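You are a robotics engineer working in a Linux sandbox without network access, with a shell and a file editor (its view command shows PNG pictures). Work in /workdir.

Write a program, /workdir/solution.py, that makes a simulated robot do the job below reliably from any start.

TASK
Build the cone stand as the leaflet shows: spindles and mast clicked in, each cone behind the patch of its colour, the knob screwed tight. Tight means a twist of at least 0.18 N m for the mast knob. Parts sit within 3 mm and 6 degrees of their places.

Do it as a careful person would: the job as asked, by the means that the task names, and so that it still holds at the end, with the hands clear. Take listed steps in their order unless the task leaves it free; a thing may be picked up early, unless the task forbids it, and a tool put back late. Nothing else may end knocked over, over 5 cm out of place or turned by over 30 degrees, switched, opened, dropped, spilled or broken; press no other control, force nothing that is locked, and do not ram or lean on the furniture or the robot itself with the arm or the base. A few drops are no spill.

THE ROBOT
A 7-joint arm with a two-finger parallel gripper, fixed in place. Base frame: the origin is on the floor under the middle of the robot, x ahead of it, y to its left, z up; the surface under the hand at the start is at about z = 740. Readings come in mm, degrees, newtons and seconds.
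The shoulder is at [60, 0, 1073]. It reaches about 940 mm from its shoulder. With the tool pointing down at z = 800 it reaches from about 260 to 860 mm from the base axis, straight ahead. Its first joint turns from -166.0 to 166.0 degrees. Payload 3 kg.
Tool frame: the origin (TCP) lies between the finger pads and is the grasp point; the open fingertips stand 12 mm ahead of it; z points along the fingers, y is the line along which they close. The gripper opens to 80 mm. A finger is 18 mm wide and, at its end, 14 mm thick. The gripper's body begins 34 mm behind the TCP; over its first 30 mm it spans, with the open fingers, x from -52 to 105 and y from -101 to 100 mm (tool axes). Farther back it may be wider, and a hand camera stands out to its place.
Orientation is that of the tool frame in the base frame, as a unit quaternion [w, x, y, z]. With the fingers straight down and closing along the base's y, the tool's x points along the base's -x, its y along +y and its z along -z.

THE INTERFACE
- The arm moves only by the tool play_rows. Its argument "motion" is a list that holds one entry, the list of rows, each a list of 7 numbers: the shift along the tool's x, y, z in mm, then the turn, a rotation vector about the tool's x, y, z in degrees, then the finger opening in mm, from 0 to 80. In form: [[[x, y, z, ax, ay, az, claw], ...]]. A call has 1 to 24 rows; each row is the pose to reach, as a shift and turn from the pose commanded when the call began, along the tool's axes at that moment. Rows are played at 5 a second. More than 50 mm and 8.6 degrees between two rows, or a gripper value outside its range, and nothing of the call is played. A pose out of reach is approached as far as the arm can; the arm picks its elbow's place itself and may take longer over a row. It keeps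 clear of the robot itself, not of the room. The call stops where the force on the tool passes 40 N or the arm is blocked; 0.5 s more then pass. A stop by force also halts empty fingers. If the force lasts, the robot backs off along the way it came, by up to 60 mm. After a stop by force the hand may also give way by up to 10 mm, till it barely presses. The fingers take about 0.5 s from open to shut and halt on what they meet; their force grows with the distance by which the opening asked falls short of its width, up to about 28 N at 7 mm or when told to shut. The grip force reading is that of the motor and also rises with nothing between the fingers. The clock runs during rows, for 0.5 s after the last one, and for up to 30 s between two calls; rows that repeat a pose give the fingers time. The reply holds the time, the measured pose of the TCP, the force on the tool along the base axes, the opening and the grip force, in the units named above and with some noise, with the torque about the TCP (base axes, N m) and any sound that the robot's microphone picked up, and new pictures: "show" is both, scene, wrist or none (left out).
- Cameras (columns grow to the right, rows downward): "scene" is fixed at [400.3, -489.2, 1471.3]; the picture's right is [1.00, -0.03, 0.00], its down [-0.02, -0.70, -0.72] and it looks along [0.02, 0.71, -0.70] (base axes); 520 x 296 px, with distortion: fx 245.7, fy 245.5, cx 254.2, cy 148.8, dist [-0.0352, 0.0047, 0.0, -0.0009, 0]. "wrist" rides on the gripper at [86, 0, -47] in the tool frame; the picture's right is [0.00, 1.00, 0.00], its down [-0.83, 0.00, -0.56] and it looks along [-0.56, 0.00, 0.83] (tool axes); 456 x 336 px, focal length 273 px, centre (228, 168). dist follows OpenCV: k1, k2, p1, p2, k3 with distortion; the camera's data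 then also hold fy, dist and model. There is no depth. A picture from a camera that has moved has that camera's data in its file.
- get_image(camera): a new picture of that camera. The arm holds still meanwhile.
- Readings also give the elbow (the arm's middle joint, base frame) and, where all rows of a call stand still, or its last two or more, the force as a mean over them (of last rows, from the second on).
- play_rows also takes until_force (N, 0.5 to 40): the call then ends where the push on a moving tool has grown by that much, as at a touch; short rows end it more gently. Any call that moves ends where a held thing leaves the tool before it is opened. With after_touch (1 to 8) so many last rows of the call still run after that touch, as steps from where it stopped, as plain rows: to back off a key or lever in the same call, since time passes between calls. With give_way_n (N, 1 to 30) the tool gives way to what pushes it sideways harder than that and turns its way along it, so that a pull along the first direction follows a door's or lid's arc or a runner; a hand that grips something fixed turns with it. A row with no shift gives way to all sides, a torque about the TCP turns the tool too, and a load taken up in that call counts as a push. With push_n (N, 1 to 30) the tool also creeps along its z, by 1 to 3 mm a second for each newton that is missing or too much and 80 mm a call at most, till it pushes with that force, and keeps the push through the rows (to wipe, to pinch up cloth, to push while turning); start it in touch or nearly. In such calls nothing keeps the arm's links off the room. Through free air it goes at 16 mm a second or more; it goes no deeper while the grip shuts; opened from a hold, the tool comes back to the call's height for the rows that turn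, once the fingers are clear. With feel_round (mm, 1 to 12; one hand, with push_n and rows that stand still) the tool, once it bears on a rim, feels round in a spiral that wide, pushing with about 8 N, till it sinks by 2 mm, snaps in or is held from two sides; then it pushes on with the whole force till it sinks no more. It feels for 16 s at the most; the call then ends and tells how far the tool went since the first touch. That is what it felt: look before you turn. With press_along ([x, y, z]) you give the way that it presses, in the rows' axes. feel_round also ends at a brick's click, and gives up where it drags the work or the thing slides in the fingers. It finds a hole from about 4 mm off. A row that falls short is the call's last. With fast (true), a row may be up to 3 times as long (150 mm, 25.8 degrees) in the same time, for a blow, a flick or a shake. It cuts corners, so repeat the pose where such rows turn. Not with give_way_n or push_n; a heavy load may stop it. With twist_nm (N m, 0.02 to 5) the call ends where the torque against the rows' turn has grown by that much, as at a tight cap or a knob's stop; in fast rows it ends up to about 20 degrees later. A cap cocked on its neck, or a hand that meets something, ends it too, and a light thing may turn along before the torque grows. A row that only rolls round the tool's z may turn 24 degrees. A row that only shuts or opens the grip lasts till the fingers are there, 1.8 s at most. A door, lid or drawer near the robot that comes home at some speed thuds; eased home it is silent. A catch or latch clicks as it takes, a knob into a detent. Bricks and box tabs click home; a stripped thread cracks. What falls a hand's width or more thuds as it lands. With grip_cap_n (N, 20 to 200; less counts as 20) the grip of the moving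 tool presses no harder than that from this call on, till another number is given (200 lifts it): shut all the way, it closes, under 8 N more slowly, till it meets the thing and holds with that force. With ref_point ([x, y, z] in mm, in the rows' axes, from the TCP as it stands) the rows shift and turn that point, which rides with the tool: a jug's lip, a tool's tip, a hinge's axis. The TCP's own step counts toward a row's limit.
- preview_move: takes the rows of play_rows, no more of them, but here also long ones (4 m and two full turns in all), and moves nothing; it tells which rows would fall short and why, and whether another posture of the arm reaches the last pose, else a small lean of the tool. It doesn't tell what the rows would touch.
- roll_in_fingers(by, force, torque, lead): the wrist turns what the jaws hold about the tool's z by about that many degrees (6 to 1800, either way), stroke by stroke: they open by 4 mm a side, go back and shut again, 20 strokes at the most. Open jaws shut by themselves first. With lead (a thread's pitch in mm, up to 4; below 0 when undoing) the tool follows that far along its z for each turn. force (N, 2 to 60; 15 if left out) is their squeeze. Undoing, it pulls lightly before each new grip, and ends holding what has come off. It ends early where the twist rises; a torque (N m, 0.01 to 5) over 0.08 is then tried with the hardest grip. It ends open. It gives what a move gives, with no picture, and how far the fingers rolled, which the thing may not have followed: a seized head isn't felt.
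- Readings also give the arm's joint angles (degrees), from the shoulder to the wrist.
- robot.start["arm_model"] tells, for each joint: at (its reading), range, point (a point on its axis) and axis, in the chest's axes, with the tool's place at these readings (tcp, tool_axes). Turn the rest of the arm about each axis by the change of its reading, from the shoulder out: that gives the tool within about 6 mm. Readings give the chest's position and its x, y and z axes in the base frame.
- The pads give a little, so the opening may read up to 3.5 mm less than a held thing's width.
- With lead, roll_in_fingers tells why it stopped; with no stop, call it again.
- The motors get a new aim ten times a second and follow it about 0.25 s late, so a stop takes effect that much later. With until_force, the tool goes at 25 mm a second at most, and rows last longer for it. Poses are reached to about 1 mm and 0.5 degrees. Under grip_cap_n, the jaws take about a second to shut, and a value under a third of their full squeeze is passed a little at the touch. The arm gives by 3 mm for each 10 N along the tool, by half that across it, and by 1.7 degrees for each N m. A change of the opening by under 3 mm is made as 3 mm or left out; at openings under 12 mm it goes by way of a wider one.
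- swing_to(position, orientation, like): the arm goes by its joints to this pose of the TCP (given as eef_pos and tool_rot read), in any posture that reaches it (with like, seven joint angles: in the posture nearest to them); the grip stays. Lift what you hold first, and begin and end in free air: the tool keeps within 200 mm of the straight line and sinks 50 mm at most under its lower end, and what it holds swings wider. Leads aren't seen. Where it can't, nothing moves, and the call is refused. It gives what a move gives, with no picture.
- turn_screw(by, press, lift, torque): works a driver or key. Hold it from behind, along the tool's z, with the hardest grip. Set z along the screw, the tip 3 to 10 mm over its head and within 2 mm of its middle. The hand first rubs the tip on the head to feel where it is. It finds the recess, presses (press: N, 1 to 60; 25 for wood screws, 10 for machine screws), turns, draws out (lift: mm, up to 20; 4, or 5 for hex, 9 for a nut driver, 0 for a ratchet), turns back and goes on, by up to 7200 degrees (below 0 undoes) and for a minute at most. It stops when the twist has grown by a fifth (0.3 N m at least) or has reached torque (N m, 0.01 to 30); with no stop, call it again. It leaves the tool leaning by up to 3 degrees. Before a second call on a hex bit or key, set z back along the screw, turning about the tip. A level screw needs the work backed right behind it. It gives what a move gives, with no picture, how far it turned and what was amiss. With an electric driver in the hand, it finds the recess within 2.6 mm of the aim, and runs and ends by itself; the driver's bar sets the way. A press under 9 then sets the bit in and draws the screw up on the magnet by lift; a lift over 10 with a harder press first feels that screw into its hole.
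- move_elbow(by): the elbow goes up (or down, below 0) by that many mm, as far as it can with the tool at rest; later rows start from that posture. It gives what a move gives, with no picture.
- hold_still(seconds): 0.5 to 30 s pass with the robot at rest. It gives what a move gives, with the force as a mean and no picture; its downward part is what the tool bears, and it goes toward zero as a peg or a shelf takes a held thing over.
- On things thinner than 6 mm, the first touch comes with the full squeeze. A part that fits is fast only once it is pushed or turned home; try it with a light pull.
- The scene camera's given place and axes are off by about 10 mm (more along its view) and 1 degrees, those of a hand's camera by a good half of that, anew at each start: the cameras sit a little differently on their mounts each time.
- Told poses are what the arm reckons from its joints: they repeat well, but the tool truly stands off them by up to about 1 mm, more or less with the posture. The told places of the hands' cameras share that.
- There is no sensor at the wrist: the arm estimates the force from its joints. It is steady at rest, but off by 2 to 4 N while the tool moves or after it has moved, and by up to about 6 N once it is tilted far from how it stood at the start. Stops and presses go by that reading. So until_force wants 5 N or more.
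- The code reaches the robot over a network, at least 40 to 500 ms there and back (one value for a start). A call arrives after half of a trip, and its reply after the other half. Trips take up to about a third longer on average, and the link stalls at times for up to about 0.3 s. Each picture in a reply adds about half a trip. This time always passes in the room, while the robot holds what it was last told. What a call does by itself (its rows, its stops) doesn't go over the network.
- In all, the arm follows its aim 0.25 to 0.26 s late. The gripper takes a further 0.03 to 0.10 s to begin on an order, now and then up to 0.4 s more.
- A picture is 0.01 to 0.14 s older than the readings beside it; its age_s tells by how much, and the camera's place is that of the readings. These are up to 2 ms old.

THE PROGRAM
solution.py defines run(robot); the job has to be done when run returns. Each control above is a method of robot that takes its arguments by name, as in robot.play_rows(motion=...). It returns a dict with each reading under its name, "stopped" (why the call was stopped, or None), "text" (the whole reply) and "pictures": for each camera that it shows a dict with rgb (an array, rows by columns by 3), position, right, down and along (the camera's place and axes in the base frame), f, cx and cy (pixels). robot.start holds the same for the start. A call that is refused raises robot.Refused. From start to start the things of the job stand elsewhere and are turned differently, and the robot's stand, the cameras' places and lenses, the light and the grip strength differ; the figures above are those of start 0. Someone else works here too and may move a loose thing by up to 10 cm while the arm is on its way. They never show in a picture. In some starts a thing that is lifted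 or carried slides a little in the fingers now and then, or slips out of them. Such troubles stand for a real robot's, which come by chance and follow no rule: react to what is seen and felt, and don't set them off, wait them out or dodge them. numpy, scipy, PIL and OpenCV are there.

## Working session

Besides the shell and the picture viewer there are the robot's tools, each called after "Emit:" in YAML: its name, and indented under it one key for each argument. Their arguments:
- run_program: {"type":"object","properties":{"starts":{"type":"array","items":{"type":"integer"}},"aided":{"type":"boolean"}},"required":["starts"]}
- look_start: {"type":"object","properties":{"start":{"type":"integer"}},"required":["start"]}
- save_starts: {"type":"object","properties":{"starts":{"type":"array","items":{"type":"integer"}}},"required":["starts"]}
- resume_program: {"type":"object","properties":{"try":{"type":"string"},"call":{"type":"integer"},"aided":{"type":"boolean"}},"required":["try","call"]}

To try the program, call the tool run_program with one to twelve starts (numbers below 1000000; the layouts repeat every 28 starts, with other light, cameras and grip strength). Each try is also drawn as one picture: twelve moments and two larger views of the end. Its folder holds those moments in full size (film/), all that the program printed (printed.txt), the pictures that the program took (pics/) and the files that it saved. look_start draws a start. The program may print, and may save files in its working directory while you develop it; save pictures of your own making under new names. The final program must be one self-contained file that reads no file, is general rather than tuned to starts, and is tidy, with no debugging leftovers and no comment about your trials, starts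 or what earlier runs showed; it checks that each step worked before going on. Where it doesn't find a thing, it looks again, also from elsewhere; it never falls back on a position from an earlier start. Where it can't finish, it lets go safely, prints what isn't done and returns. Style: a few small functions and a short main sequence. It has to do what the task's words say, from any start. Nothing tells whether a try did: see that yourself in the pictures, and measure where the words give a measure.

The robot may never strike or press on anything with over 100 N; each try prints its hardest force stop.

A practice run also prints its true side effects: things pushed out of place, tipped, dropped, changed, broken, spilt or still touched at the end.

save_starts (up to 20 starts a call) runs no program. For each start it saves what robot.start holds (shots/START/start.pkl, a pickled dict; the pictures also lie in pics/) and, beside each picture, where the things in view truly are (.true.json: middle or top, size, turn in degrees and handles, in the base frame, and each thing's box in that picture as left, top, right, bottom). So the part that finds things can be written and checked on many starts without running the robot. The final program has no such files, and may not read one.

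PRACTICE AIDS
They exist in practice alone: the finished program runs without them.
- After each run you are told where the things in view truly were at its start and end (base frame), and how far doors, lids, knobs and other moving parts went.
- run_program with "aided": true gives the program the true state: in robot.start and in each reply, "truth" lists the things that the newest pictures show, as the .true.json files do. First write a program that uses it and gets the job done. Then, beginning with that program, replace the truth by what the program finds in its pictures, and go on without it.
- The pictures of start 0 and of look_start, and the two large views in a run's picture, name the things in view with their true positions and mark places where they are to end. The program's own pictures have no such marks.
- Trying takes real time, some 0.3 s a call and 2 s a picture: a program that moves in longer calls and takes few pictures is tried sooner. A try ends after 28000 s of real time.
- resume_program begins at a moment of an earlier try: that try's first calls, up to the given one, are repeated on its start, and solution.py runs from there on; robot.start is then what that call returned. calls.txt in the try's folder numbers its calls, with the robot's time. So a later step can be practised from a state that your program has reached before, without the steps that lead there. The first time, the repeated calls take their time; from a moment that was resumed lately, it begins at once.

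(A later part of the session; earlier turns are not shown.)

View /workdir/v/a.png

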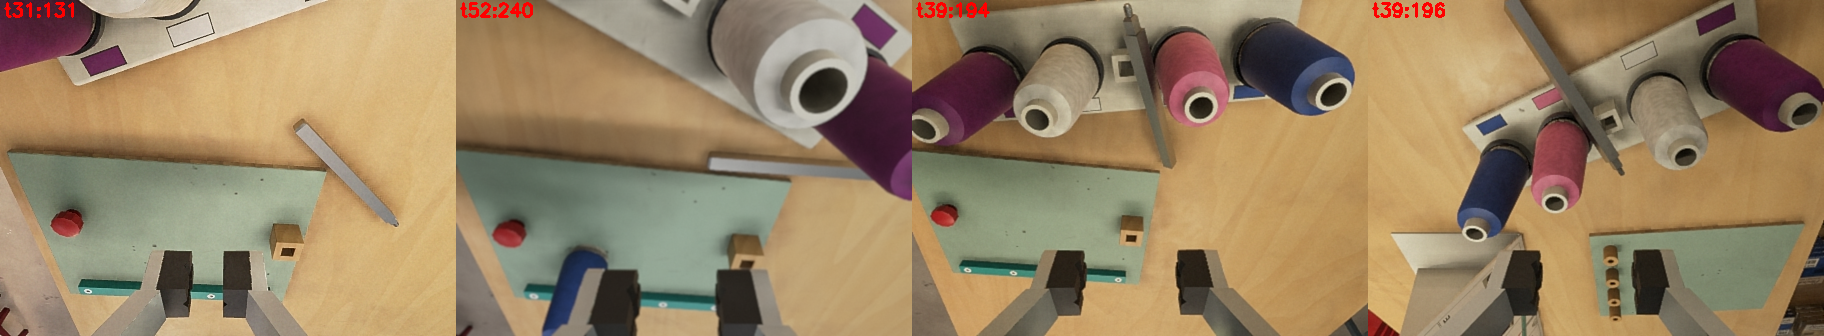

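```bash
cd /workdir && wc -l src/*.py && cat build.sh && cat cfg.py && cat src/a_geometry.py src/b_parts.py
```

```text
   84 src/a_geometry.py
  175 src/b_parts.py
  244 src/c_vision.py
  308 src/d_scene.py
  170 src/e_arm.py
  252 src/f_plan.py
  115 src/g_look.py
  225 src/h_skills.py
  111 src/i_main.py
 1684 total
#!/bin/bash
cat src/[a-z]_*.py "$@" > solution.py && python3 -m pyflakes solution.py 2>/dev/null; python3 -c "import ast;ast.parse(open('solution.py').read())"; wc -l solution.py
DROPS = {'spindle': .4, 'dish': .1, 'holder': .2, 'cone': .3, 'mast': .6, 'guide bar': .1, 'knob': .4}
MOST = {'spindle': 2}
RETRIES = 7
"""Builds the cone stand: spindles, dishes, holders, cones, mast, guide bar and knob.

Every thing is a few simple solids. The hand camera finds it by colour and measures it by
fitting the solids' edges; the same solids keep the hand clear of it. Units: mm, degrees, N.
"""
from collections import namedtuple
from contextlib import suppress
from dataclasses import dataclass, replace
from functools import lru_cache
from itertools import islice, product

import cv2
import numpy as np
from scipy.spatial.transform import Rotation

UP = np.array([0., 0., 1.])
SHOULDER = np.array([60., 0., 1073.])
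TABLE = 740.


class Trouble(Exception):
    """A step did not work; it may be tried again."""


class Lost(Trouble):
    """A part is not where it was thought to be."""

    def __init__(self, part):
        super().__init__(f'the {part.kind.name} is not where it was')
        self.part = part


# ---------------------------------------------------------------- frames

def frame(place=(0, 0, 0), turn=(0, 0, 0)):
    """A rigid frame from a place and a rotation vector."""
    result = np.eye(4)
    result[:3, :3] = cv2.Rodrigues(np.radians(np.array(turn, float)))[0]
    result[:3, 3] = place
    return result


def spin(angle):
    return frame(turn=(0, 0, angle))


def raised(pose, height):
    return frame(UP * height) @ pose


def to_world(pose, points):
    return np.asarray(points) @ pose[:3, :3].T + pose[:3, 3]


def to_local(pose, points):
    return (np.asarray(points) - pose[:3, 3]) @ pose[:3, :3]


def length(vectors):
    return np.linalg.norm(vectors, axis=-1)


def heading(vector):
    return np.degrees(np.arctan2(vector[1], vector[0]))


def bearing(place):
    return heading(place[:2] - SHOULDER[:2])


def radius_of(place):
    return length(place[:2] - SHOULDER[:2])


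def tilt_of(pose):
    """The angle between a frame's z and the vertical."""
    return np.degrees(np.arccos(np.clip(pose[2, 2], -1, 1)))


def hand_pose(place, yaw, tilt=0):
    """The tool pointing down, then leaning by tilt towards yaw, the way that its camera looks."""
    return frame(place, (0, 0, yaw)) @ frame(turn=(0, 180 - tilt, 0))


# ---------------------------------------------------------------- shapes

Solid = namedtuple('Solid', 'round low high a b x y')


def peg(low, high, radius, top_radius=None, x=0):
    return Solid(True, low, high, radius, top_radius or radius, x, 0)


def box(low, high, long, wide, x=0, y=0):
    return Solid(False, low, high, long / 2, wide / 2, x, y)


def distance(solids, points):
    """How far points lie outside the solids; negative inside."""
    nearest = np.full(points.shape[:-1], np.inf)
    for s in solids:
        x, y, z = abs(points[..., 0] - s.x), abs(points[..., 1] - s.y), points[..., 2]
        if s.round:
            side = np.hypot(x, y) - s.a - (s.b - s.a) * np.clip((z - s.low) / (s.high - s.low), 0, 1)
        else:
            side = np.maximum(x - s.a, y - s.b)
        nearest = np.minimum(nearest, np.maximum(side, np.maximum(s.low - z, z - s.high)))
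    return nearest


def rim(s, z, step):
    """Points round a solid at height z, about step apart, and the tangents there."""
    if s.round:
        radius = np.interp(z, (s.low, s.high), (s.a, s.b))
        angles = np.linspace(0, 2 * np.pi, 6 + int(2 * np.pi * radius / step), endpoint=False)
        way = np.c_[np.cos(angles), np.sin(angles), 0 * angles]
        return radius * way + (s.x, s.y, z), way[:, [1, 0, 2]] * (-1, 1, 0)
    ends = corners(s, z)
    return joined(segment(ends[k - 1], ends[k], step) for k in range(4))


def corners(s, z):
    return np.array([(s.x + i * s.a, s.y + j * s.b, z) for i, j in ((1, 1), (-1, 1), (-1, -1), (1, -1))])


def segment(start, end, step):
    count = 1 + int(length(end - start) / step)
    shares = (np.arange(count)[:, None] + .5) / count
    return start + shares * (end - start), np.tile((end - start) / length(end - start), (count, 1))


def joined(pieces):
    return tuple(np.concatenate(part) for part in zip(*pieces))


def edges(s, eye, step):
    """The rims and the sides of a solid as seen from eye: points and tangents."""
    if s.round:
        towards = eye[:2] - (s.x, s.y)
        radius = s.a + (s.b - s.a) * (eye[2] - s.low) / (s.high - s.low)
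        angles = np.radians(heading(towards)) + np.arccos(np.clip(radius / length(towards), -1, 1)) * np.array([-1, 1])
        way = np.c_[np.cos(angles), np.sin(angles), 0 * angles]
        sides = zip(s.a * way + (s.x, s.y, s.low), s.b * way + (s.x, s.y, s.high))
    else:
        sides = zip(corners(s, s.low), corners(s, s.high))
    return joined([rim(s, s.low, step), rim(s, s.high, step)] + [segment(a, b, step) for a, b in sides])


@lru_cache(maxsize=None)
def skin(solids):
    """Points all over the solids."""
    points = []
    for s in solids:
        step = max(5, min(s.a + s.b, s.high - s.low) / 15)
        points += [rim(s, z, step)[0] for z in np.linspace(s.low, s.high, 2 + int((s.high - s.low) / step))]
        xs, ys = (np.linspace(-half, half, 2 + int(2 * half / step)) for half in (s.b if s.round else s.a, s.b))
        top = np.array([(s.x + x, s.y + y, s.high) for x in xs for y in ys])
        points.append(top[distance([s], top) < .01])
    return np.concatenate(points)


# ---------------------------------------------------------------- the things

@dataclass(frozen=True)
class Kind:
    name: str
    colour: object       # what the first solid looks like: a word, or (hue, spread, least saturation)
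    solids: tuple
    marks: tuple = ()    # holes and prints on faces that look up, or at height 0 down
    stand: tuple = ()    # the wooden fixture in which it waits on its board
    repeat: int = 0      # the turn about its axis after which it is the same; 0 if round
    rests: tuple = (0,)  # the tilts at which it may be found
    leans: tuple = ()    # more tilts, with one end up on something
    lays: tuple = (0,)   # the tilts at which it may be put down
    grip: float = 0      # where it is held, above its foot
    width: float = 0     # how thick it is there
    seat: float = 0      # the height of its foot in the finished stand
    entry: float = 0     # how far above its seat it meets its hole or pin
    slack: float = 0     # how far it may be left to slide home by itself

    @property
    def long(self):
        return bool(self.stand) or self.repeat == 180


SLOTS = (-118, -48, 48, 118)
PATCHES = tuple(box(14, 14, 32.2, 14.2, x, -38.9) for x in SLOTS)
PLATE = box(0, 14, 300.2, 97.9)
BASE = Kind('base', 'white',
            (PLATE, box(14, 39.6, 22.5, 22.5), *(peg(14, 29, 10.7, x=x) for x in SLOTS)),
            (box(39.7, 39.7, 13, 13), *(peg(29.2, 29.2, 4.4, x=x) for x in SLOTS), *PATCHES),
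            repeat=360, grip=33, width=22.6)
PROPPED = (42, 54, 66, 74, 82, 98, 106, 114, 126, 138)
SPINDLE = Kind('spindle', 'steel', (peg(0, 80, 4),), stand=(peg(0, 21, 10.9),),
               rests=(0, 90), leans=PROPPED, lays=(90,), grip=68, width=8, seat=14, entry=16)
DISH = Kind('dish', 'dark', (peg(0, 8.7, 28),), (peg(1.7, 1.7, 4.2), peg(0, 0, 4.2)),
            leans=(-70, -50, -30, 30, 50, 70), lays=(0, 70), grip=5.5, width=56, seat=30, entry=64, slack=48)
HOLDER = Kind('holder', (16, 8, .5), (peg(0, 35, 14.5, 10.6),), (peg(35, 35, 4.4), peg(0, 0, 4.4)),
              rests=(0, 96, 180), lays=(0, 96, 110), grip=25, width=25, seat=33, entry=61, slack=45)
CONE = Kind('cone', None, (peg(13.7, 90, 25.7, 18.2), peg(0, 13.7, 21), peg(90, 100, 9.1)), (peg(100, 100, 6.9),),
            rests=(0, 95), lays=(0, 95), grip=80, width=40, seat=33, entry=61, slack=21)
MAST = Kind('mast', 'steel', (box(0, 165, 12.1, 12.1), box(165, 176.5, 7.8, 7.8), peg(176.5, 184.5, 2.5)),
            stand=(box(0, 28, 29.5, 29.5),), repeat=90,
            rests=(0, 90), leans=PROPPED, lays=(90,), grip=155, width=12, seat=14, entry=26)
BAR = Kind('guide bar', (178, 16, .35), (box(0, 12, 260, 18),),
           (box(12, 12, 9.1, 9.1), *(peg(12, 12, 5, x=x) for x in SLOTS)),
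           repeat=180, leans=(-36, -24, -14, -6, 6, 14, 24, 36), grip=7, width=18, seat=179, entry=20)
KNOB = Kind('knob', (357, 9, .5), (peg(9.5, 19.7, 14.4), peg(0, 9.5, 9)),
            rests=(0, 52, 90, 180), lays=(0, 15, 105), grip=19, width=29, seat=192, entry=7, slack=5)
LEAFLET = Kind('leaflet', 'white', (box(0, 310, 3, 430),))
EASEL = (box(-20, 310, 180, 450, x=94),)  # the room under and behind the leaflet
BOARD_HEIGHT = 8
WOOD = (32, 13, .25)
TIGHT = .26  # N m for the knob, with a margin over the 0.18 asked for


def resting(kind, tilt, ground):
    """The pose of a thing that lies at a tilt on the ground, with its first solid over the origin."""
    pose = frame(turn=(0, tilt, 0))
    pose[:2, 3] = -to_world(pose, skin(kind.solids[:1])).mean(0)[:2]
    return raised(pose, ground - to_world(pose, skin(kind.solids))[:, 2].min())


def end_for_end(kind, pose):
    return pose @ frame(kind.solids[0].high * UP, (0, 180, 0))


class Thing:
    """A thing at a pose; its origin is the middle of its foot."""

    def __init__(self, kind, pose, in_stand=False):
        self.kind, self.pose, self.in_stand = kind, pose, in_stand

    @property
    def solids(self):
        return self.kind.solids + (self.kind.stand if self.in_stand else ())

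    @property
    def middle(self):
        return to_world(self.pose, UP * max(s.high for s in self.solids) / 2)

    def points(self):
        return to_world(self.pose, skin(self.solids))

    def distance(self, points):
        return distance(self.solids, to_local(self.pose, points))


def fingers(gap, stroke=0):
    """The two fingers in the tool's frame, with the space that each sweeps as it opens by stroke."""
    return tuple(box(low, high, 18, thick + stroke, y=side * (gap + thick + stroke) / 2)
                 for side in (-1, 1) for low, high, thick in ((-8, 12.5, 14), (-34, -8, 26)))


PAD = (box(-5.6, 11.4, 17, 80),)
PALM = (box(-100, -34, 64, 202), box(-100, -34, 158, 70, x=27), box(-260, -100, 110, 110))
WRIST = (peg(-62, 62, 62),)
```

```bash
cd /workdir && cat src/c_vision.py src/d_scene.py
```

```text
# ---------------------------------------------------------------- seeing

CELL = 2.
GAMMA = 2.2
GLIMPSE = .15  # a view that shows less of a thing is of no use in measuring it
ACROSS = np.array([-1, 1, -.4, -.2, 0, .2, .4])  # in widths of a rod: beside it, then on it


class Camera:
    """What all pictures share: how the camera sits off its told mount, and its white."""

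    def __init__(self):
        self.error = np.eye(4)
        self.white = np.ones(3, np.float32)


class View:
    """One picture of the hand camera."""

    def __init__(self, picture, camera, tool, gap):
        self.rgb, self.camera, self.tool, self.gap = picture['rgb'], camera, tool, gap
        self.image = self.rgb.astype(np.float32)
        self.smooth = cv2.GaussianBlur(self.image, (0, 0), .8)
        self.blinds = []  # the corners of what rides with the hand and hides the room
        for s in fingers(gap - 2, 2):
            s = s._replace(a=s.a + 2)
            self.blinds.append(to_world(tool, np.r_[corners(s, s.low), corners(s, s.high + 2)]))
        self.told = frame(picture['position'])
        self.told[:3, :3] = Rotation.from_matrix(np.c_[picture['right'], picture['down'], picture['along']]).as_matrix()
        self.f, self.centre = picture['f'], np.array([picture['cx'], picture['cy']]) - .5

    @property
    def pose(self):
        return self.told @ self.camera.error

    def project(self, points):
        seen = to_local(self.pose, points)
        return self.f * seen[..., :2] / np.maximum(seen[..., 2:], 1) + self.centre

    def free(self, known=()):
        """The pixels that the hand, and any known convex pieces, leave free."""
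        mask = np.zeros(self.rgb.shape[:2], np.uint8)
        mask[3:-3, 3:-3] = 1
        for piece in (*self.blinds, *known):
            hull = cv2.convexHull(self.project(piece).astype(np.int32))
            cv2.fillConvexPoly(mask, hull, 0)
            cv2.polylines(mask, [hull], True, 0, 3)
        return mask

    def shows(self, points):
        return sample(self.free(), self.project(points)[None])[0] > 0

    def share(self, thing):
        """How much of a thing lies in the free part of the picture."""
        return self.shows(thing.points()[::7]).mean()

    def likeness(self, colour):
        """How much each pixel looks like the colour, from 0 to 1."""
        balanced = self.smooth / self.camera.white
        hue, saturation, value = cv2.split(cv2.cvtColor(balanced, cv2.COLOR_RGB2HSV))
        value /= np.percentile(value[::4, ::4], 90)
        green = (balanced[..., 1] - balanced[..., 0]) / (balanced[..., 1] + 1)
        if colour == 'steel':
            ground = cv2.medianBlur(self.rgb, 31).astype(np.float32)
            return ramp(length(self.image - ground) / (length(ground) + 30), .08, .2) * ramp(saturation, .42, .28)
        if colour == 'white':
            return ramp(saturation, .3, .2) * ramp(value, .45, .65) * ramp(green, .05, .02)
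        if colour == 'dark':
            return ramp(saturation, .4, .25) * ramp(value, .7, .5)
        if colour == 'board':
            return ramp(green, .015, .04) * ramp(saturation, .35, .28) * ramp(value, .25, .4)
        middle, spread, least = colour
        return ramp(abs((hue - middle + 180) % 360 - 180), 1.5 * spread, .75 * spread) * ramp(saturation, least - .1, least + .05)


def ramp(values, nothing, full):
    return np.clip((values - nothing) / (full - nothing), 0, 1)


def sample(image, pixels, how=cv2.INTER_NEAREST):
    return cv2.remap(image, pixels.astype(np.float32), None, how)


def hidden(points, eye, things, start=.8):
    """Which points the things hide from eye."""
    way = (eye - points) / length(eye - points)[:, None]
    rays = points + way * (start + np.linspace(0, 1, 40) ** 1.7 * 180)[:, None, None]
    covered = np.zeros(len(points), bool)
    for thing in things:
        if thing.distance(rays[::3, ::5]).min() < 25:
            covered |= (thing.distance(rays) < -.1).any(0)
    return covered


def outline(thing, view, others):
    """The edges of a thing that a view should show: points and tangents in the thing's frame."""
    eye = view.pose[:3, 3]
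    local = to_local(thing.pose, eye)
    step = max(2.5, length(eye - thing.middle) / 70)
    pieces = [(edges(s, local, step * (1 + max(s.a, s.b) / 50)), .8) for s in thing.solids]
    pieces += [(rim(s, s.high, step), 10) for s in thing.kind.marks
               if (local[2] - s.high if s.high else -local[2]) > .25 * length(local)]
    points, tangents = joined(piece for piece, _ in pieces)
    start = np.concatenate([np.full(len(piece[0]), start) for piece, start in pieces])
    keep = view.shows(to_world(thing.pose, points))
    if keep.any():
        world = to_world(thing.pose, points[keep])
        world += (start[keep] - .8)[:, None] * (eye - world) / length(eye - world)[:, None]
        keep[keep] = ~hidden(world, eye, [thing, *others])
    return points[keep], tangents[keep]


def nearest_edges(view, points, tangents, span):
    """Looks across each model edge for the picture's edge: where it is, its normal, whether there is one."""
    pixels = view.project(points)
    along = view.project(points + .1 * tangents) - pixels
    normals = along[:, ::-1] * (1, -1) / (length(along)[:, None] + 1e-9)
    steps = np.arange(-span - 1.5, span + 1.6, .25)
    profile = sample(view.image, pixels[:, None] + normals[:, None] * steps[:, None], cv2.INTER_CUBIC).clip(0)
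    light = profile ** GAMMA
    slope, steps = length(light[:, 4:] - light[:, :-4]), steps[2:-2]
    slope /= GAMMA * (profile.mean((1, 2))[:, None] + 10) ** (GAMMA - 1)
    peak = slope >= cv2.dilate(slope, np.ones((1, 7)))
    best = np.argmax(peak * np.sqrt(slope) * np.exp(-(steps / span) ** 2) * (abs(steps) <= span), axis=1)
    strength = slope[np.arange(len(best)), best]
    weights = (abs(steps - steps[best, None]) <= 1) * np.maximum(slope - strength[:, None] / 2, 0) + 1e-9
    return pixels + normals * ((weights @ steps) / weights.sum(1))[:, None], normals, (strength > 8) & (best > 0)


def misfit(view, points, pixels, normals, axes):
    """Edge distances in pixels, and how they change as the thing moves about axes or the camera on its mount."""
    seen = to_local(view.pose, points)
    pull = view.f / seen[:, 2:] * np.c_[normals, -(normals * seen[:, :2]).sum(1) / seen[:, 2]]
    push = pull @ view.pose[:3, :3].T @ axes[:3, :3]
    change = np.c_[push, np.radians(np.cross(to_local(axes, points), push)), -pull, -np.radians(np.cross(seen, pull))]
    return ((view.project(points) - pixels) * normals).sum(1), change


def fit(thing, views, others, doubt, spans=(5, 3, 2), axes=None, mount=(0,) * 6):
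    """Moves a thing onto its edges in the views; returns the share of its edges that are then met.

    doubt says how far it may be off along and about axes (upright ones at its middle if left out),
    mount the same for the camera on its mount.
    """
    axes = frame(thing.middle) if axes is None else axes
    start, camera = np.linalg.inv(axes) @ thing.pose, views[0].camera
    error, scale, moved = camera.error, np.r_[doubt, mount], np.zeros(12)
    others = [other for other in others if other is not thing]
    views = [view for view in views if view.share(thing) > GLIMPSE]
    for stage, span in enumerate(spans):
        if stage in (0, len(spans) - 1):
            models = [(view, *outline(thing, view, others)) for view in views]
            models = [model for model in models if len(model[1]) > 7]
        if not models:
            return 0
        found = [nearest_edges(view, to_world(thing.pose, points), tangents @ thing.pose[:3, :3].T, span)
                 for view, points, tangents in models]
        there = np.concatenate([edge[2] for edge in found])
        for _ in range(4):
            off, change = joined(misfit(view, to_world(thing.pose, points), *edge[:2], axes)
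                                 for (view, points, _), edge in zip(models, found))
            weights, change = there / (1 + (off / (span / 4)) ** 2) / 2, change * scale
            moved -= np.linalg.solve(change.T * weights @ change + np.eye(12), change.T @ (weights * off) + moved)
            shifts = (moved * scale).reshape(4, 3)
            thing.pose, camera.error = axes @ frame(*shifts[:2]) @ start, error @ frame(*shifts[2:])
    leeway = np.concatenate([np.full(len(points), .5 + .35 * view.f / length(view.pose[:3, 3] - thing.middle))
                             for view, points, _ in models])
    return np.sum(there & (abs(off) < leeway)) / (len(off) + 8)


def steel_along(view, axes, kind):
    """How much each point on the axes of rods looks like steel: paler than both its sides, or a shade off white ones."""
    across = np.cross(axes[:, -1:] - axes[:, :1], view.pose[:3, 3] - axes[:, :1])
    strips = axes[:, :, None] + (across / length(across)[..., None])[:, :, None] * kind.width * ACROSS[:, None]
    pixels = view.project(strips).reshape(len(axes), -1, 2)
    colours = sample(view.smooth, pixels, cv2.INTER_LINEAR).reshape(strips.shape) / view.camera.white + 4
    shade = colours.mean(-1)
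    tint = colours / shade[..., None] - 1
    side, inside = tint[:, :, :2, None], tint[:, :, None, 2:]
    paler = ramp(((side - inside) * side).sum(-1) / (length(side) ** 2 + .002), .2, .6)
    shaded = ramp(abs(shade[:, :, None, 2:] / shade[:, :, :2, None] - 1), .05, .2) * ramp(length(side), .09, .05)
    grey = ramp(length(inside) - length(side) / 2, .12, .06)
    gleam = shade[..., 3:6].max(-1) / shade[..., [2, 6]].mean(-1) if kind.solids[0].round else 2
    return (grey * np.maximum(paler, shaded)).min(2).mean(-1) * ramp(gleam, .95, 1.2)


def trace(rod, views, others, doubt):
    """Moves a rod, whose gleam would pass for an edge, onto the steel in the views; returns how well it covers it."""
    views = [view for view in views if view.share(rod) > GLIMPSE]
    if not views:
        return 0
    heights = np.r_[-6, -2, rod.kind.solids[-1].high + np.array([2, 6]), np.linspace(1, rod.kind.solids[0].high - 1, 20)]
    line, signs = to_world(rod.pose, heights[:, None] * UP) - rod.middle, np.sign(np.arange(len(heights)) - 3.5)
    mean, spread, dice = np.zeros(6), np.array(doubt, float), np.random.default_rng(0)
    for _ in range(10):
        moves = mean + spread * dice.normal(size=(120, 6))
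        axes = rod.middle + moves[:, None, :3] + line @ Rotation.from_rotvec(-moves[:, 3:], degrees=True).as_matrix()
        best = moves[np.argsort(sum(steel_along(view, axes, rod.kind) @ signs for view in views))[-15:]]
        mean, spread = best.mean(0), (spread + 2 * best.std(0)) / 3
    rod.pose = frame(rod.middle + mean[:3], mean[3:]) @ frame(-rod.middle) @ rod.pose
    axis = to_world(rod.pose, heights[:, None] * UP)
    seen = np.array([view.shows(axis) & ~hidden(axis, view.pose[:3, 3], others, rod.kind.width) for view in views])
    steel = seen * np.concatenate([steel_along(view, axis[None], rod.kind) for view in views])
    return steel[:, 4:].sum() / (seen[:, 4:].sum() + 4) - steel[:, [0, 3]].sum() / (seen[:, [0, 3]].sum() + 2) / 2


class Tally:
    """What the views agree on: how much each place over a square of the table looks like a colour."""

    def __init__(self, views, colour, centre, radius, known=()):
        self.views, self.corner, self.size = views, np.asarray(centre)[:2] - radius, int(2 * radius / CELL)
        self.maps = [np.dstack([view.likeness(colour), np.ones_like(view.image[..., 0])]) * view.free(known)[..., None]
                     for view in views]

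    def level(self, z):
        total = np.zeros((self.size, self.size, 2), np.float32)
        for view, both in zip(self.views, self.maps):
            lens = np.array([[view.f, 0, view.centre[0]], [0, view.f, view.centre[1]], [0, 0, 1]])
            plane = np.array([[CELL, 0, self.corner[0]], [0, CELL, self.corner[1]], [0, 0, z], [0, 0, 1]])
            total += cv2.warpPerspective(both, lens @ np.linalg.inv(view.pose)[:3] @ plane, total.shape[:2],
                                         flags=cv2.INTER_LINEAR | cv2.WARP_INVERSE_MAP)
        return total[..., 0] / np.maximum(total[..., 1], 1.5)

    def guesses(self, body, lies, most):
        """The likeliest poses of a solid that lies in one of these ways, turned about the vertical, with their votes."""
        best, which, poses = np.zeros((self.size,) * 2), np.zeros((self.size,) * 2, int), []
        for lie in lies:
            points = to_world(lie, skin((body,)))
            radius, level = length(points[:, :2]).max(), abs(np.sin(2 * np.radians(tilt_of(lie)))) < .24
            shares = (.3, .6, .9) if level else np.arange(.1, 1, .16)
            heights = np.interp(shares, (0, 1), (points[:, 2].min(), points[:, 2].max()))
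            levels = [self.level(z) for z in heights]
            cells = np.arange(-int(radius / CELL) - 7, int(radius / CELL) + 8) * CELL
            grid = np.stack(np.meshgrid(cells, cells, heights), -1)
            for yaw in np.arange(0, 180, np.clip(400 / radius, 4, 15)) if 0 < tilt_of(lie) < 180 or radius > 50 else [0]:
                outside = distance([body], to_local(spin(yaw) @ lie, grid))
                inner, ring = outside < 0, (outside > 4) & (outside < 12)
                kernel = (inner / inner.sum() - ring / ring.sum()).astype(np.float32)
                score = sum(cv2.filter2D(level, -1, kernel[..., k]) for k, level in enumerate(levels))
                which[score > best], best = len(poses), np.maximum(best, score)
                poses.append(spin(yaw) @ lie)
        peaks = np.argwhere((best > .2) & (best == cv2.dilate(best, np.ones((15, 15)))))
        for row, column in sorted(peaks, key=lambda peak: -best[tuple(peak)])[:most]:
            yield best[row, column], frame((*self.corner + CELL * np.array([column, row]), 0)) @ poses[which[row, column]]


# ---------------------------------------------------------------- the scene

BASE_DOUBT = (10, 10, 5, 0, 0, 5)
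MOUNT_DOUBT = (6, 6, 6, 1, 1, 1)
WORK_RADIUS = 980
NEARBY = 300


def colours_at(views, spots):
    """The colours of spots in all views that show them, each with its brightest channel at one."""
    colours = np.concatenate([sample(view.image, view.project(spots)[None])[0][view.shows(spots)] for view in views])
    if not len(colours):
        return np.ones((1, 3), np.float32)
    colours = colours[colours.max(1) <= max(250, np.percentile(colours.max(1), 20))]
    return colours / (colours.max(1, keepdims=True) + 1e-3)


def overlap(one, other):
    """Whether two things take up the same place."""
    return min(other.distance(one.middle), one.distance(other.middle)) < 3 or (other.distance(one.points()) < -2).mean() > .1


def is_fallen_rod(thing):
    return bool(thing.kind.stand) and tilt_of(thing.pose) > 20


def turned_about_middle(thing, turn):
    return frame(thing.middle, turn) @ frame(-thing.middle) @ thing.pose


class Scene:
    """What is known to be on the table."""

    def __init__(self):
        self.camera = Camera()
        self.base, self.table = None, TABLE
< truncated lines 283-312 >
..., patches)).min(1).mean()))
            if fit(base, views, self.things(self.base), BASE_DOUBT, (5, 3, 2, 2), mount=mount) > .4:
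                self.base = base
                return True
            self.camera.error = error
        return False

    def learn_colours(self, views):
        """Takes white from the base; returns the kind of cone that belongs behind each patch."""
        def colour(spots):
            return np.median(colours_at(views, to_world(self.base.pose, spots)), axis=0)

        self.camera.white = colour([(x, y, 14) for x in range(-130, 131, 20) for y in (-22, 25, 38)])
        cones = {}
        for patch in PATCHES:
            paint = colour([(patch.x + x, patch.y, 14) for x in (-9, 0, 9)]) / self.camera.white
            hue, saturation, _ = cv2.cvtColor(paint[None, None], cv2.COLOR_RGB2HSV)[0, 0]
            cones[patch.x] = replace(CONE, colour=(hue + 3, 12, .3) if saturation > .15 else 'white')
        return cones

    def find_boards(self, views, radius):
        tally = Tally(views, 'board', self.base.middle, radius)
        green = (tally.level(self.table + BOARD_HEIGHT) > .4).astype(np.uint8)
        green = cv2.morphologyEx(green, cv2.MORPH_OPEN, np.ones((4, 4)))
        for contour in cv2.findContours(green, cv2.RETR_EXTERNAL, cv2.CHAIN_APPROX_NONE)[0]:
            middle, size, yaw = cv2.minAreaRect(contour)
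            place = np.r_[tally.corner + CELL * np.array(middle), self.table]
            if cv2.contourArea(contour) * CELL ** 2 > 15000 and radius_of(place) < WORK_RADIUS:
                kind = Kind('board', 'board', (box(0, BOARD_HEIGHT, *(CELL * np.array(size))),))
                self.boards.append(Thing(kind, frame(place, (0, 0, yaw))))

    def find_leaflet(self, views, radius):
        """Finds the leaflet, a white sheet that leans back, by its lower part, so that the hand can keep off it."""
        tally, heights, best = Tally(views, 'white', self.base.middle, radius), np.array([0, 25, 55]), .2
        levels = [cv2.resize(tally.level(self.table + z), None, fx=.5, fy=.5, interpolation=cv2.INTER_AREA)
                  for z in heights]
        cells = np.arange(-66, 67) * 2 * CELL
        grid = np.stack(np.meshgrid(cells, cells, heights), -1)
        places = tally.corner + 2 * CELL * (np.dstack(np.indices(levels[0].shape)[::-1]) + .25)
        near = np.min([length(places - thing.middle[:2]) for thing in self.things()], axis=0) < 330
        near &= length(places - SHOULDER[:2]) > 600
        for yaw in bearing(self.base.middle) + np.arange(-60, 91, 1.5):
            lean = spin(yaw) @ frame(turn=(0, 30, 0))
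            behind, across, _ = np.moveaxis(to_local(lean, grid), -1, 0)
            beyond = abs(across) - LEAFLET.solids[0].b
            sheet = (abs(behind - 6) < 6) & (beyond < 0)
            around = (abs(behind - 6) < 6) & (abs(beyond - 15) < 15) | (abs(behind + 8) < 8) & (beyond < 0) & (heights == 0)
            kernel = (sheet / sheet.sum() - around / around.sum()).astype(np.float32)
            score = sum(cv2.filter2D(level, -1, kernel[..., k]) for k, level in enumerate(levels))[near]
            leaflet = Thing(LEAFLET, frame((*places[near][score.argmax()], self.table)) @ lean)
            if score.max() > best and all(leaflet.distance(thing.points()).min() > 0
                                          for thing in (self.base, *self.loose)):
                best, self.fixed = score.max(), [leaflet]

    def adjust(self, thing, views, doubt, spans):
        """Fits a thing to the views in the way that suits it; returns how well they then show it."""
        if thing.kind is SPINDLE and is_fallen_rod(thing):
            return trace(thing, views, self.things(thing), doubt)
        return fit(thing, views, self.things(thing), doubt, spans)

    def measure(self, thing, views):
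        """Fits a loose thing; if it fits as well when laid on the ground in one of its ways, it is laid so."""
        lean = 0 if thing.in_stand else 5
        quality = self.adjust(thing, views, (3, 3, 3, lean, lean, 10), (3, 2, 2))
        free, tilt, axis = thing.pose, tilt_of(thing.pose), np.cross(UP, thing.pose[:3, 2])
        rest = min(thing.kind.rests, key=lambda rest: abs(rest - tilt))
        thing.pose = turned_about_middle(thing, axis / (length(axis) + 1e-9) * (rest - tilt))
        levels = self.table, self.table + BOARD_HEIGHT, self.ground(thing.points()).max()
        sink = min((thing.points()[:, 2].min() - level for level in levels), key=abs)
        if is_fallen_rod(thing):
            sink = thing.points()[:, 2].min() - self.ground(thing.middle)
        if abs(rest - tilt) < 6 and abs(sink) < (8 if is_fallen_rod(thing) else 4):
            thing.pose, propped = raised(thing.pose, -sink), self.may_lie(Thing(thing.kind, free), 4)
            laid = self.adjust(thing, views, (3, 3, .3, 0, 0, 5), (3, 2))
            if laid > quality - (.05 if propped else .25) and self.may_lie(thing, 4):
                return laid
        thing.pose = free
        return quality

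    def examine(self, thing, views):
        """Measures a thing from a rough guess; at the edge of a board or of the plate it may lean."""
        guess = thing.pose
        if not is_fallen_rod(thing):
            fit(thing, views, self.things(thing), (8, 8, 4, 0, 0, 15), (10, 7, 5))
        elif trace(thing, views, self.things(thing), (8, 8, 5, 7, 7, 7)) < .25:
            return 0
        starts, results = [thing.pose], []
        if thing.kind is DISH and tilt_of(guess) < 20 and np.ptp(self.ground(thing.points())) > 0:
            middle = np.r_[thing.middle[:2], self.ground(thing.points()).max() + 4]
            starts += [frame(middle, 15 * spin(angle)[:3, 0]) @ frame(-4.4 * UP) for angle in range(0, 360, 45)]
        elif thing.kind is MAST:
            ways = [raised(thing.pose, -4), raised(end_for_end(MAST, thing.pose), -4)] if is_fallen_rod(thing) else starts
            slides = (-12, 0, 12) if is_fallen_rod(thing) else (0,)
            starts = [way @ frame(slide * UP, turn * UP) for way in ways for slide in slides for turn in (0, 30, 60)]
        elif is_fallen_rod(thing):
            starts.append(guess)
        elif tilt_of(thing.pose) > 20:
            fit(thing, views, self.things(thing), (12, 12, 5, 8, 8, 10), (thing.kind.width // 2, 10, 7, 5))
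            starts.append(thing.pose)
        for thing.pose in starts:
            if thing.kind is MAST and not thing.in_stand:
                fit(thing, views, self.things(thing), (8, 8, 4, 4, 4, 4), (10, 7, 5))
            results.append((self.measure(thing, views), thing.pose))
        quality, thing.pose = max(results, key=lambda result: result[0])
        return quality

    def in_sight(self, thing, views):
        """Whether the views should show enough of a thing to tell if it is there."""
        views = [view for view in views if view.share(thing) > GLIMPSE]
        return sum(len(outline(thing, view, self.things(thing))[0]) for view in views) > 60

    def confirm(self, thing, views, least=.45):
        """Corrects a thing's pose from new views; tells whether they show it there."""
        before = thing.pose
        at_rest = min(abs(tilt_of(before) - rest) for rest in thing.kind.rests) < .5
        doubt = (2, 2, .3, 0, 0, 1) if thing is self.base else (3, 3, .3, 0, 0, 3) if at_rest else (3, 3, 1, 2, 2, 3)
        if self.adjust(thing, views, doubt, (8, 5, 3, 2)) > least:
            return True
        thing.pose = before
        return False

    def lies_reversed(self, part, views):
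        """Turns a part end for end if the views show it better so."""
        others, both = self.things(part), [Thing(part.kind, pose) for pose in (part.pose, end_for_end(part.kind, part.pose))]
        as_thought, turned = (fit(thing, views, others, (3, 3, 1, 1, 1, 2), (8, 5, 3, 2)) for thing in both)
        if turned < max(as_thought + .03, .5):
            return False
        part.pose = both[1].pose
        return True

    def standing_guesses(self, kind, views, centre, radius):
        """Where a part may wait upright in a wooden stand, which is easier to make out than the part."""
        for stand in self.fixed:
            if stand.kind.solids == kind.stand:
                yield .5, Thing(kind, stand.pose)
        for vote, pose in Tally(views, WOOD, centre, radius).guesses(kind.stand[0], [frame((self.table + 7) * UP)], 34):
            thing = Thing(kind, pose, in_stand=True)
            if self.ground(thing.middle) > self.table and self.has_room(thing):
                yield vote, thing

    def guesses(self, kind, tilts, views, centre, radius):
        """Where a loose part may lie at one of the tilts, with the votes for it."""
        grounds = (7,) if not kind.stand else (0, 7, 14) if len(tilts) == 1 else (2, 12)
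        lies = [resting(kind, tilt, self.table + ground) for tilt in tilts for ground in grounds]
        tally = Tally(views, kind.colour, centre, radius, self.pieces(kind.colour) if kind.colour in ('steel', 'white') else ())
        for vote, pose in tally.guesses(kind.solids[0], lies, 40):
            thing = Thing(kind, pose)
            if kind.stand and len(tilts) == 1:
                thing.pose = raised(pose, np.median(self.ground(thing.points())) - thing.points()[:, 2].min())
            seen = sum(view.share(thing) > .3 for view in views) > 1
            if seen and radius_of(thing.middle) < WORK_RADIUS and self.has_room(thing) and self.may_lie(thing, 9):
                yield vote, thing
                if not kind.stand and 45 < tilts[0] < 180:
                    yield vote, Thing(kind, turned_about_middle(thing, 180 * UP))

    def pieces(self, colour):
        """What is known to be there and might pass for a thing of a colour, as convex pieces."""
        pieces = [to_world(thing.pose, np.r_[rim(s, s.low, 4)[0], rim(s, s.high, 4)[0]])
                  for thing in self.things() for s in thing.solids + thing.kind.marks if s is not PLATE or colour == 'white']
        for slab in (self.base, *self.boards):
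            s = slab.solids[0]
            ends = np.array([corners(s._replace(a=s.a + grow, b=s.b + grow), z) for grow in (-2, 2) for z in (s.low, s.high)])
            pieces += [to_world(slab.pose, np.r_[ends[:, k - 1], ends[:, k]]) for k in range(4) if colour == 'steel']
        return pieces

    def has_room(self, thing):
        """Whether nothing else is known to be where a thing is, but for an empty stand of its own."""
        others = [other for other in self.things() if thing.in_stand or other.kind.solids != thing.kind.stand]
        return not any(distance(EASEL, to_local(other.pose, thing.middle)) < 0 if other.kind is LEAFLET
                       else overlap(thing, other) for other in others)

    def may_lie(self, thing, margin):
        """Whether a long thing is borne on both sides of its middle."""
        if not thing.kind.long or thing.kind.stand and tilt_of(thing.pose) < 10:
            return True
        points = thing.points()
        gaps = np.min([points[:, 2] - self.ground(points), *(other.distance(points) for other in self.things(thing))], axis=0)
        along = to_local(thing.pose, points)[:, 2 if thing.kind.stand else 0]
        return all(abs(half.min()) < margin for half in (gaps[along < along.mean()], gaps[along > along.mean()]))

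    def polish(self, thing, views, quality):
        """Examines a thing again from a spiral of places round it, as the fit may have caught the wrong edges."""
        results, stride = [(quality, thing.pose)], 2 + thing.kind.width / 10
        while len(results) < 20 and results[-1][0] < .7:
            thing.pose = frame(stride * np.sqrt(len(results)) * spin(137.5 * len(results))[:3, 0]) @ results[0][1]
            results.append((self.examine(thing, views), thing.pose))
        quality, thing.pose = max(results, key=lambda result: result[0])
        return quality

    def candidates(self, kind, views, centre, radius):
        """Examines the likeliest guesses till there are enough good ones; returns them as quality, vote and thing."""
        tried, count = [], self.missing.count(kind)
        ways = [[tilt] for tilt in kind.rests] + [kind.leans] * bool(kind.leans and radius <= NEARBY)
        searches = [islice(self.guesses(kind, tilts, views, centre, radius), 2 * count + 8) for tilts in ways]
        for guesses in [self.standing_guesses(kind, views, centre, radius)] * bool(kind.stand) + searches:
            for vote, thing in guesses if sum(entry[0] > .65 for entry in tried) < count else ():
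                quality = self.examine(thing, views) - self.distrust(thing)
                if self.may_lie(thing, 4) and self.has_room(thing):
                    tried.append((quality, vote, thing))
        tried.sort(key=lambda entry: -entry[0] - entry[1] / 2)
        if sum(entry[0] > .6 for entry in tried) < count:
            tried[:count + 3] = [(self.polish(thing, views, quality) - self.distrust(thing), vote, thing)
                                 for quality, vote, thing in tried[:count + 3]]
        return sorted(tried, key=lambda entry: -entry[0] - entry[1] / 2)

    def distrust(self, thing):
        """How much less a find is worth because it has failed before, or is a rod that stands on its own."""
        balances = bool(thing.kind.stand) and not thing.in_stand and not is_fallen_rod(thing)
        return .1 * (balances + sum(overlap(thing, other) for other in self.refuted))

    def find(self, kind, views, centre, radius):
        """Takes up the missing parts of a kind that the views show."""
        for quality, _, thing in self.candidates(kind, views, centre, radius):
            if kind in self.missing and quality > .5 and self.has_room(thing) and self.may_lie(thing, 4):
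                self.missing.remove(kind)
                self.loose.append(thing)

    def find_missing(self, views, centre, radius):
        """Returns the missing parts that it has found in the views."""
        known = len(self.loose)
        for kind in dict.fromkeys(self.missing):
            self.find(kind, views, centre, radius)
        return self.loose[known:]

    def shows_seated(self, part, views):
        """Whether the views show a mounted part at its place."""
        others, seen = self.things(part), Thing(part.kind, part.pose)
        views = [view for view in views if view.share(part) > .4]
        return bool(views) and fit(seen, views, others, (1.5, 1.5, 3, 2, 2, 2), (4, 3, 2)) > .5 and length(seen.middle - part.middle) < 3

    def take_up(self, part):
        """Notes that a part has been taken; its stand stays behind."""
        self.loose.remove(part)
        if part.in_stand:
            self.fixed.append(Thing(replace(part.kind, solids=part.kind.stand), part.pose))
            part.in_stand = False

    def forget(self, part):
        self.loose = [thing for thing in self.loose if thing is not part]
        self.mounted = [pair for pair in self.mounted if pair[0] is not part]
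        self.missing.append(part.kind)
```

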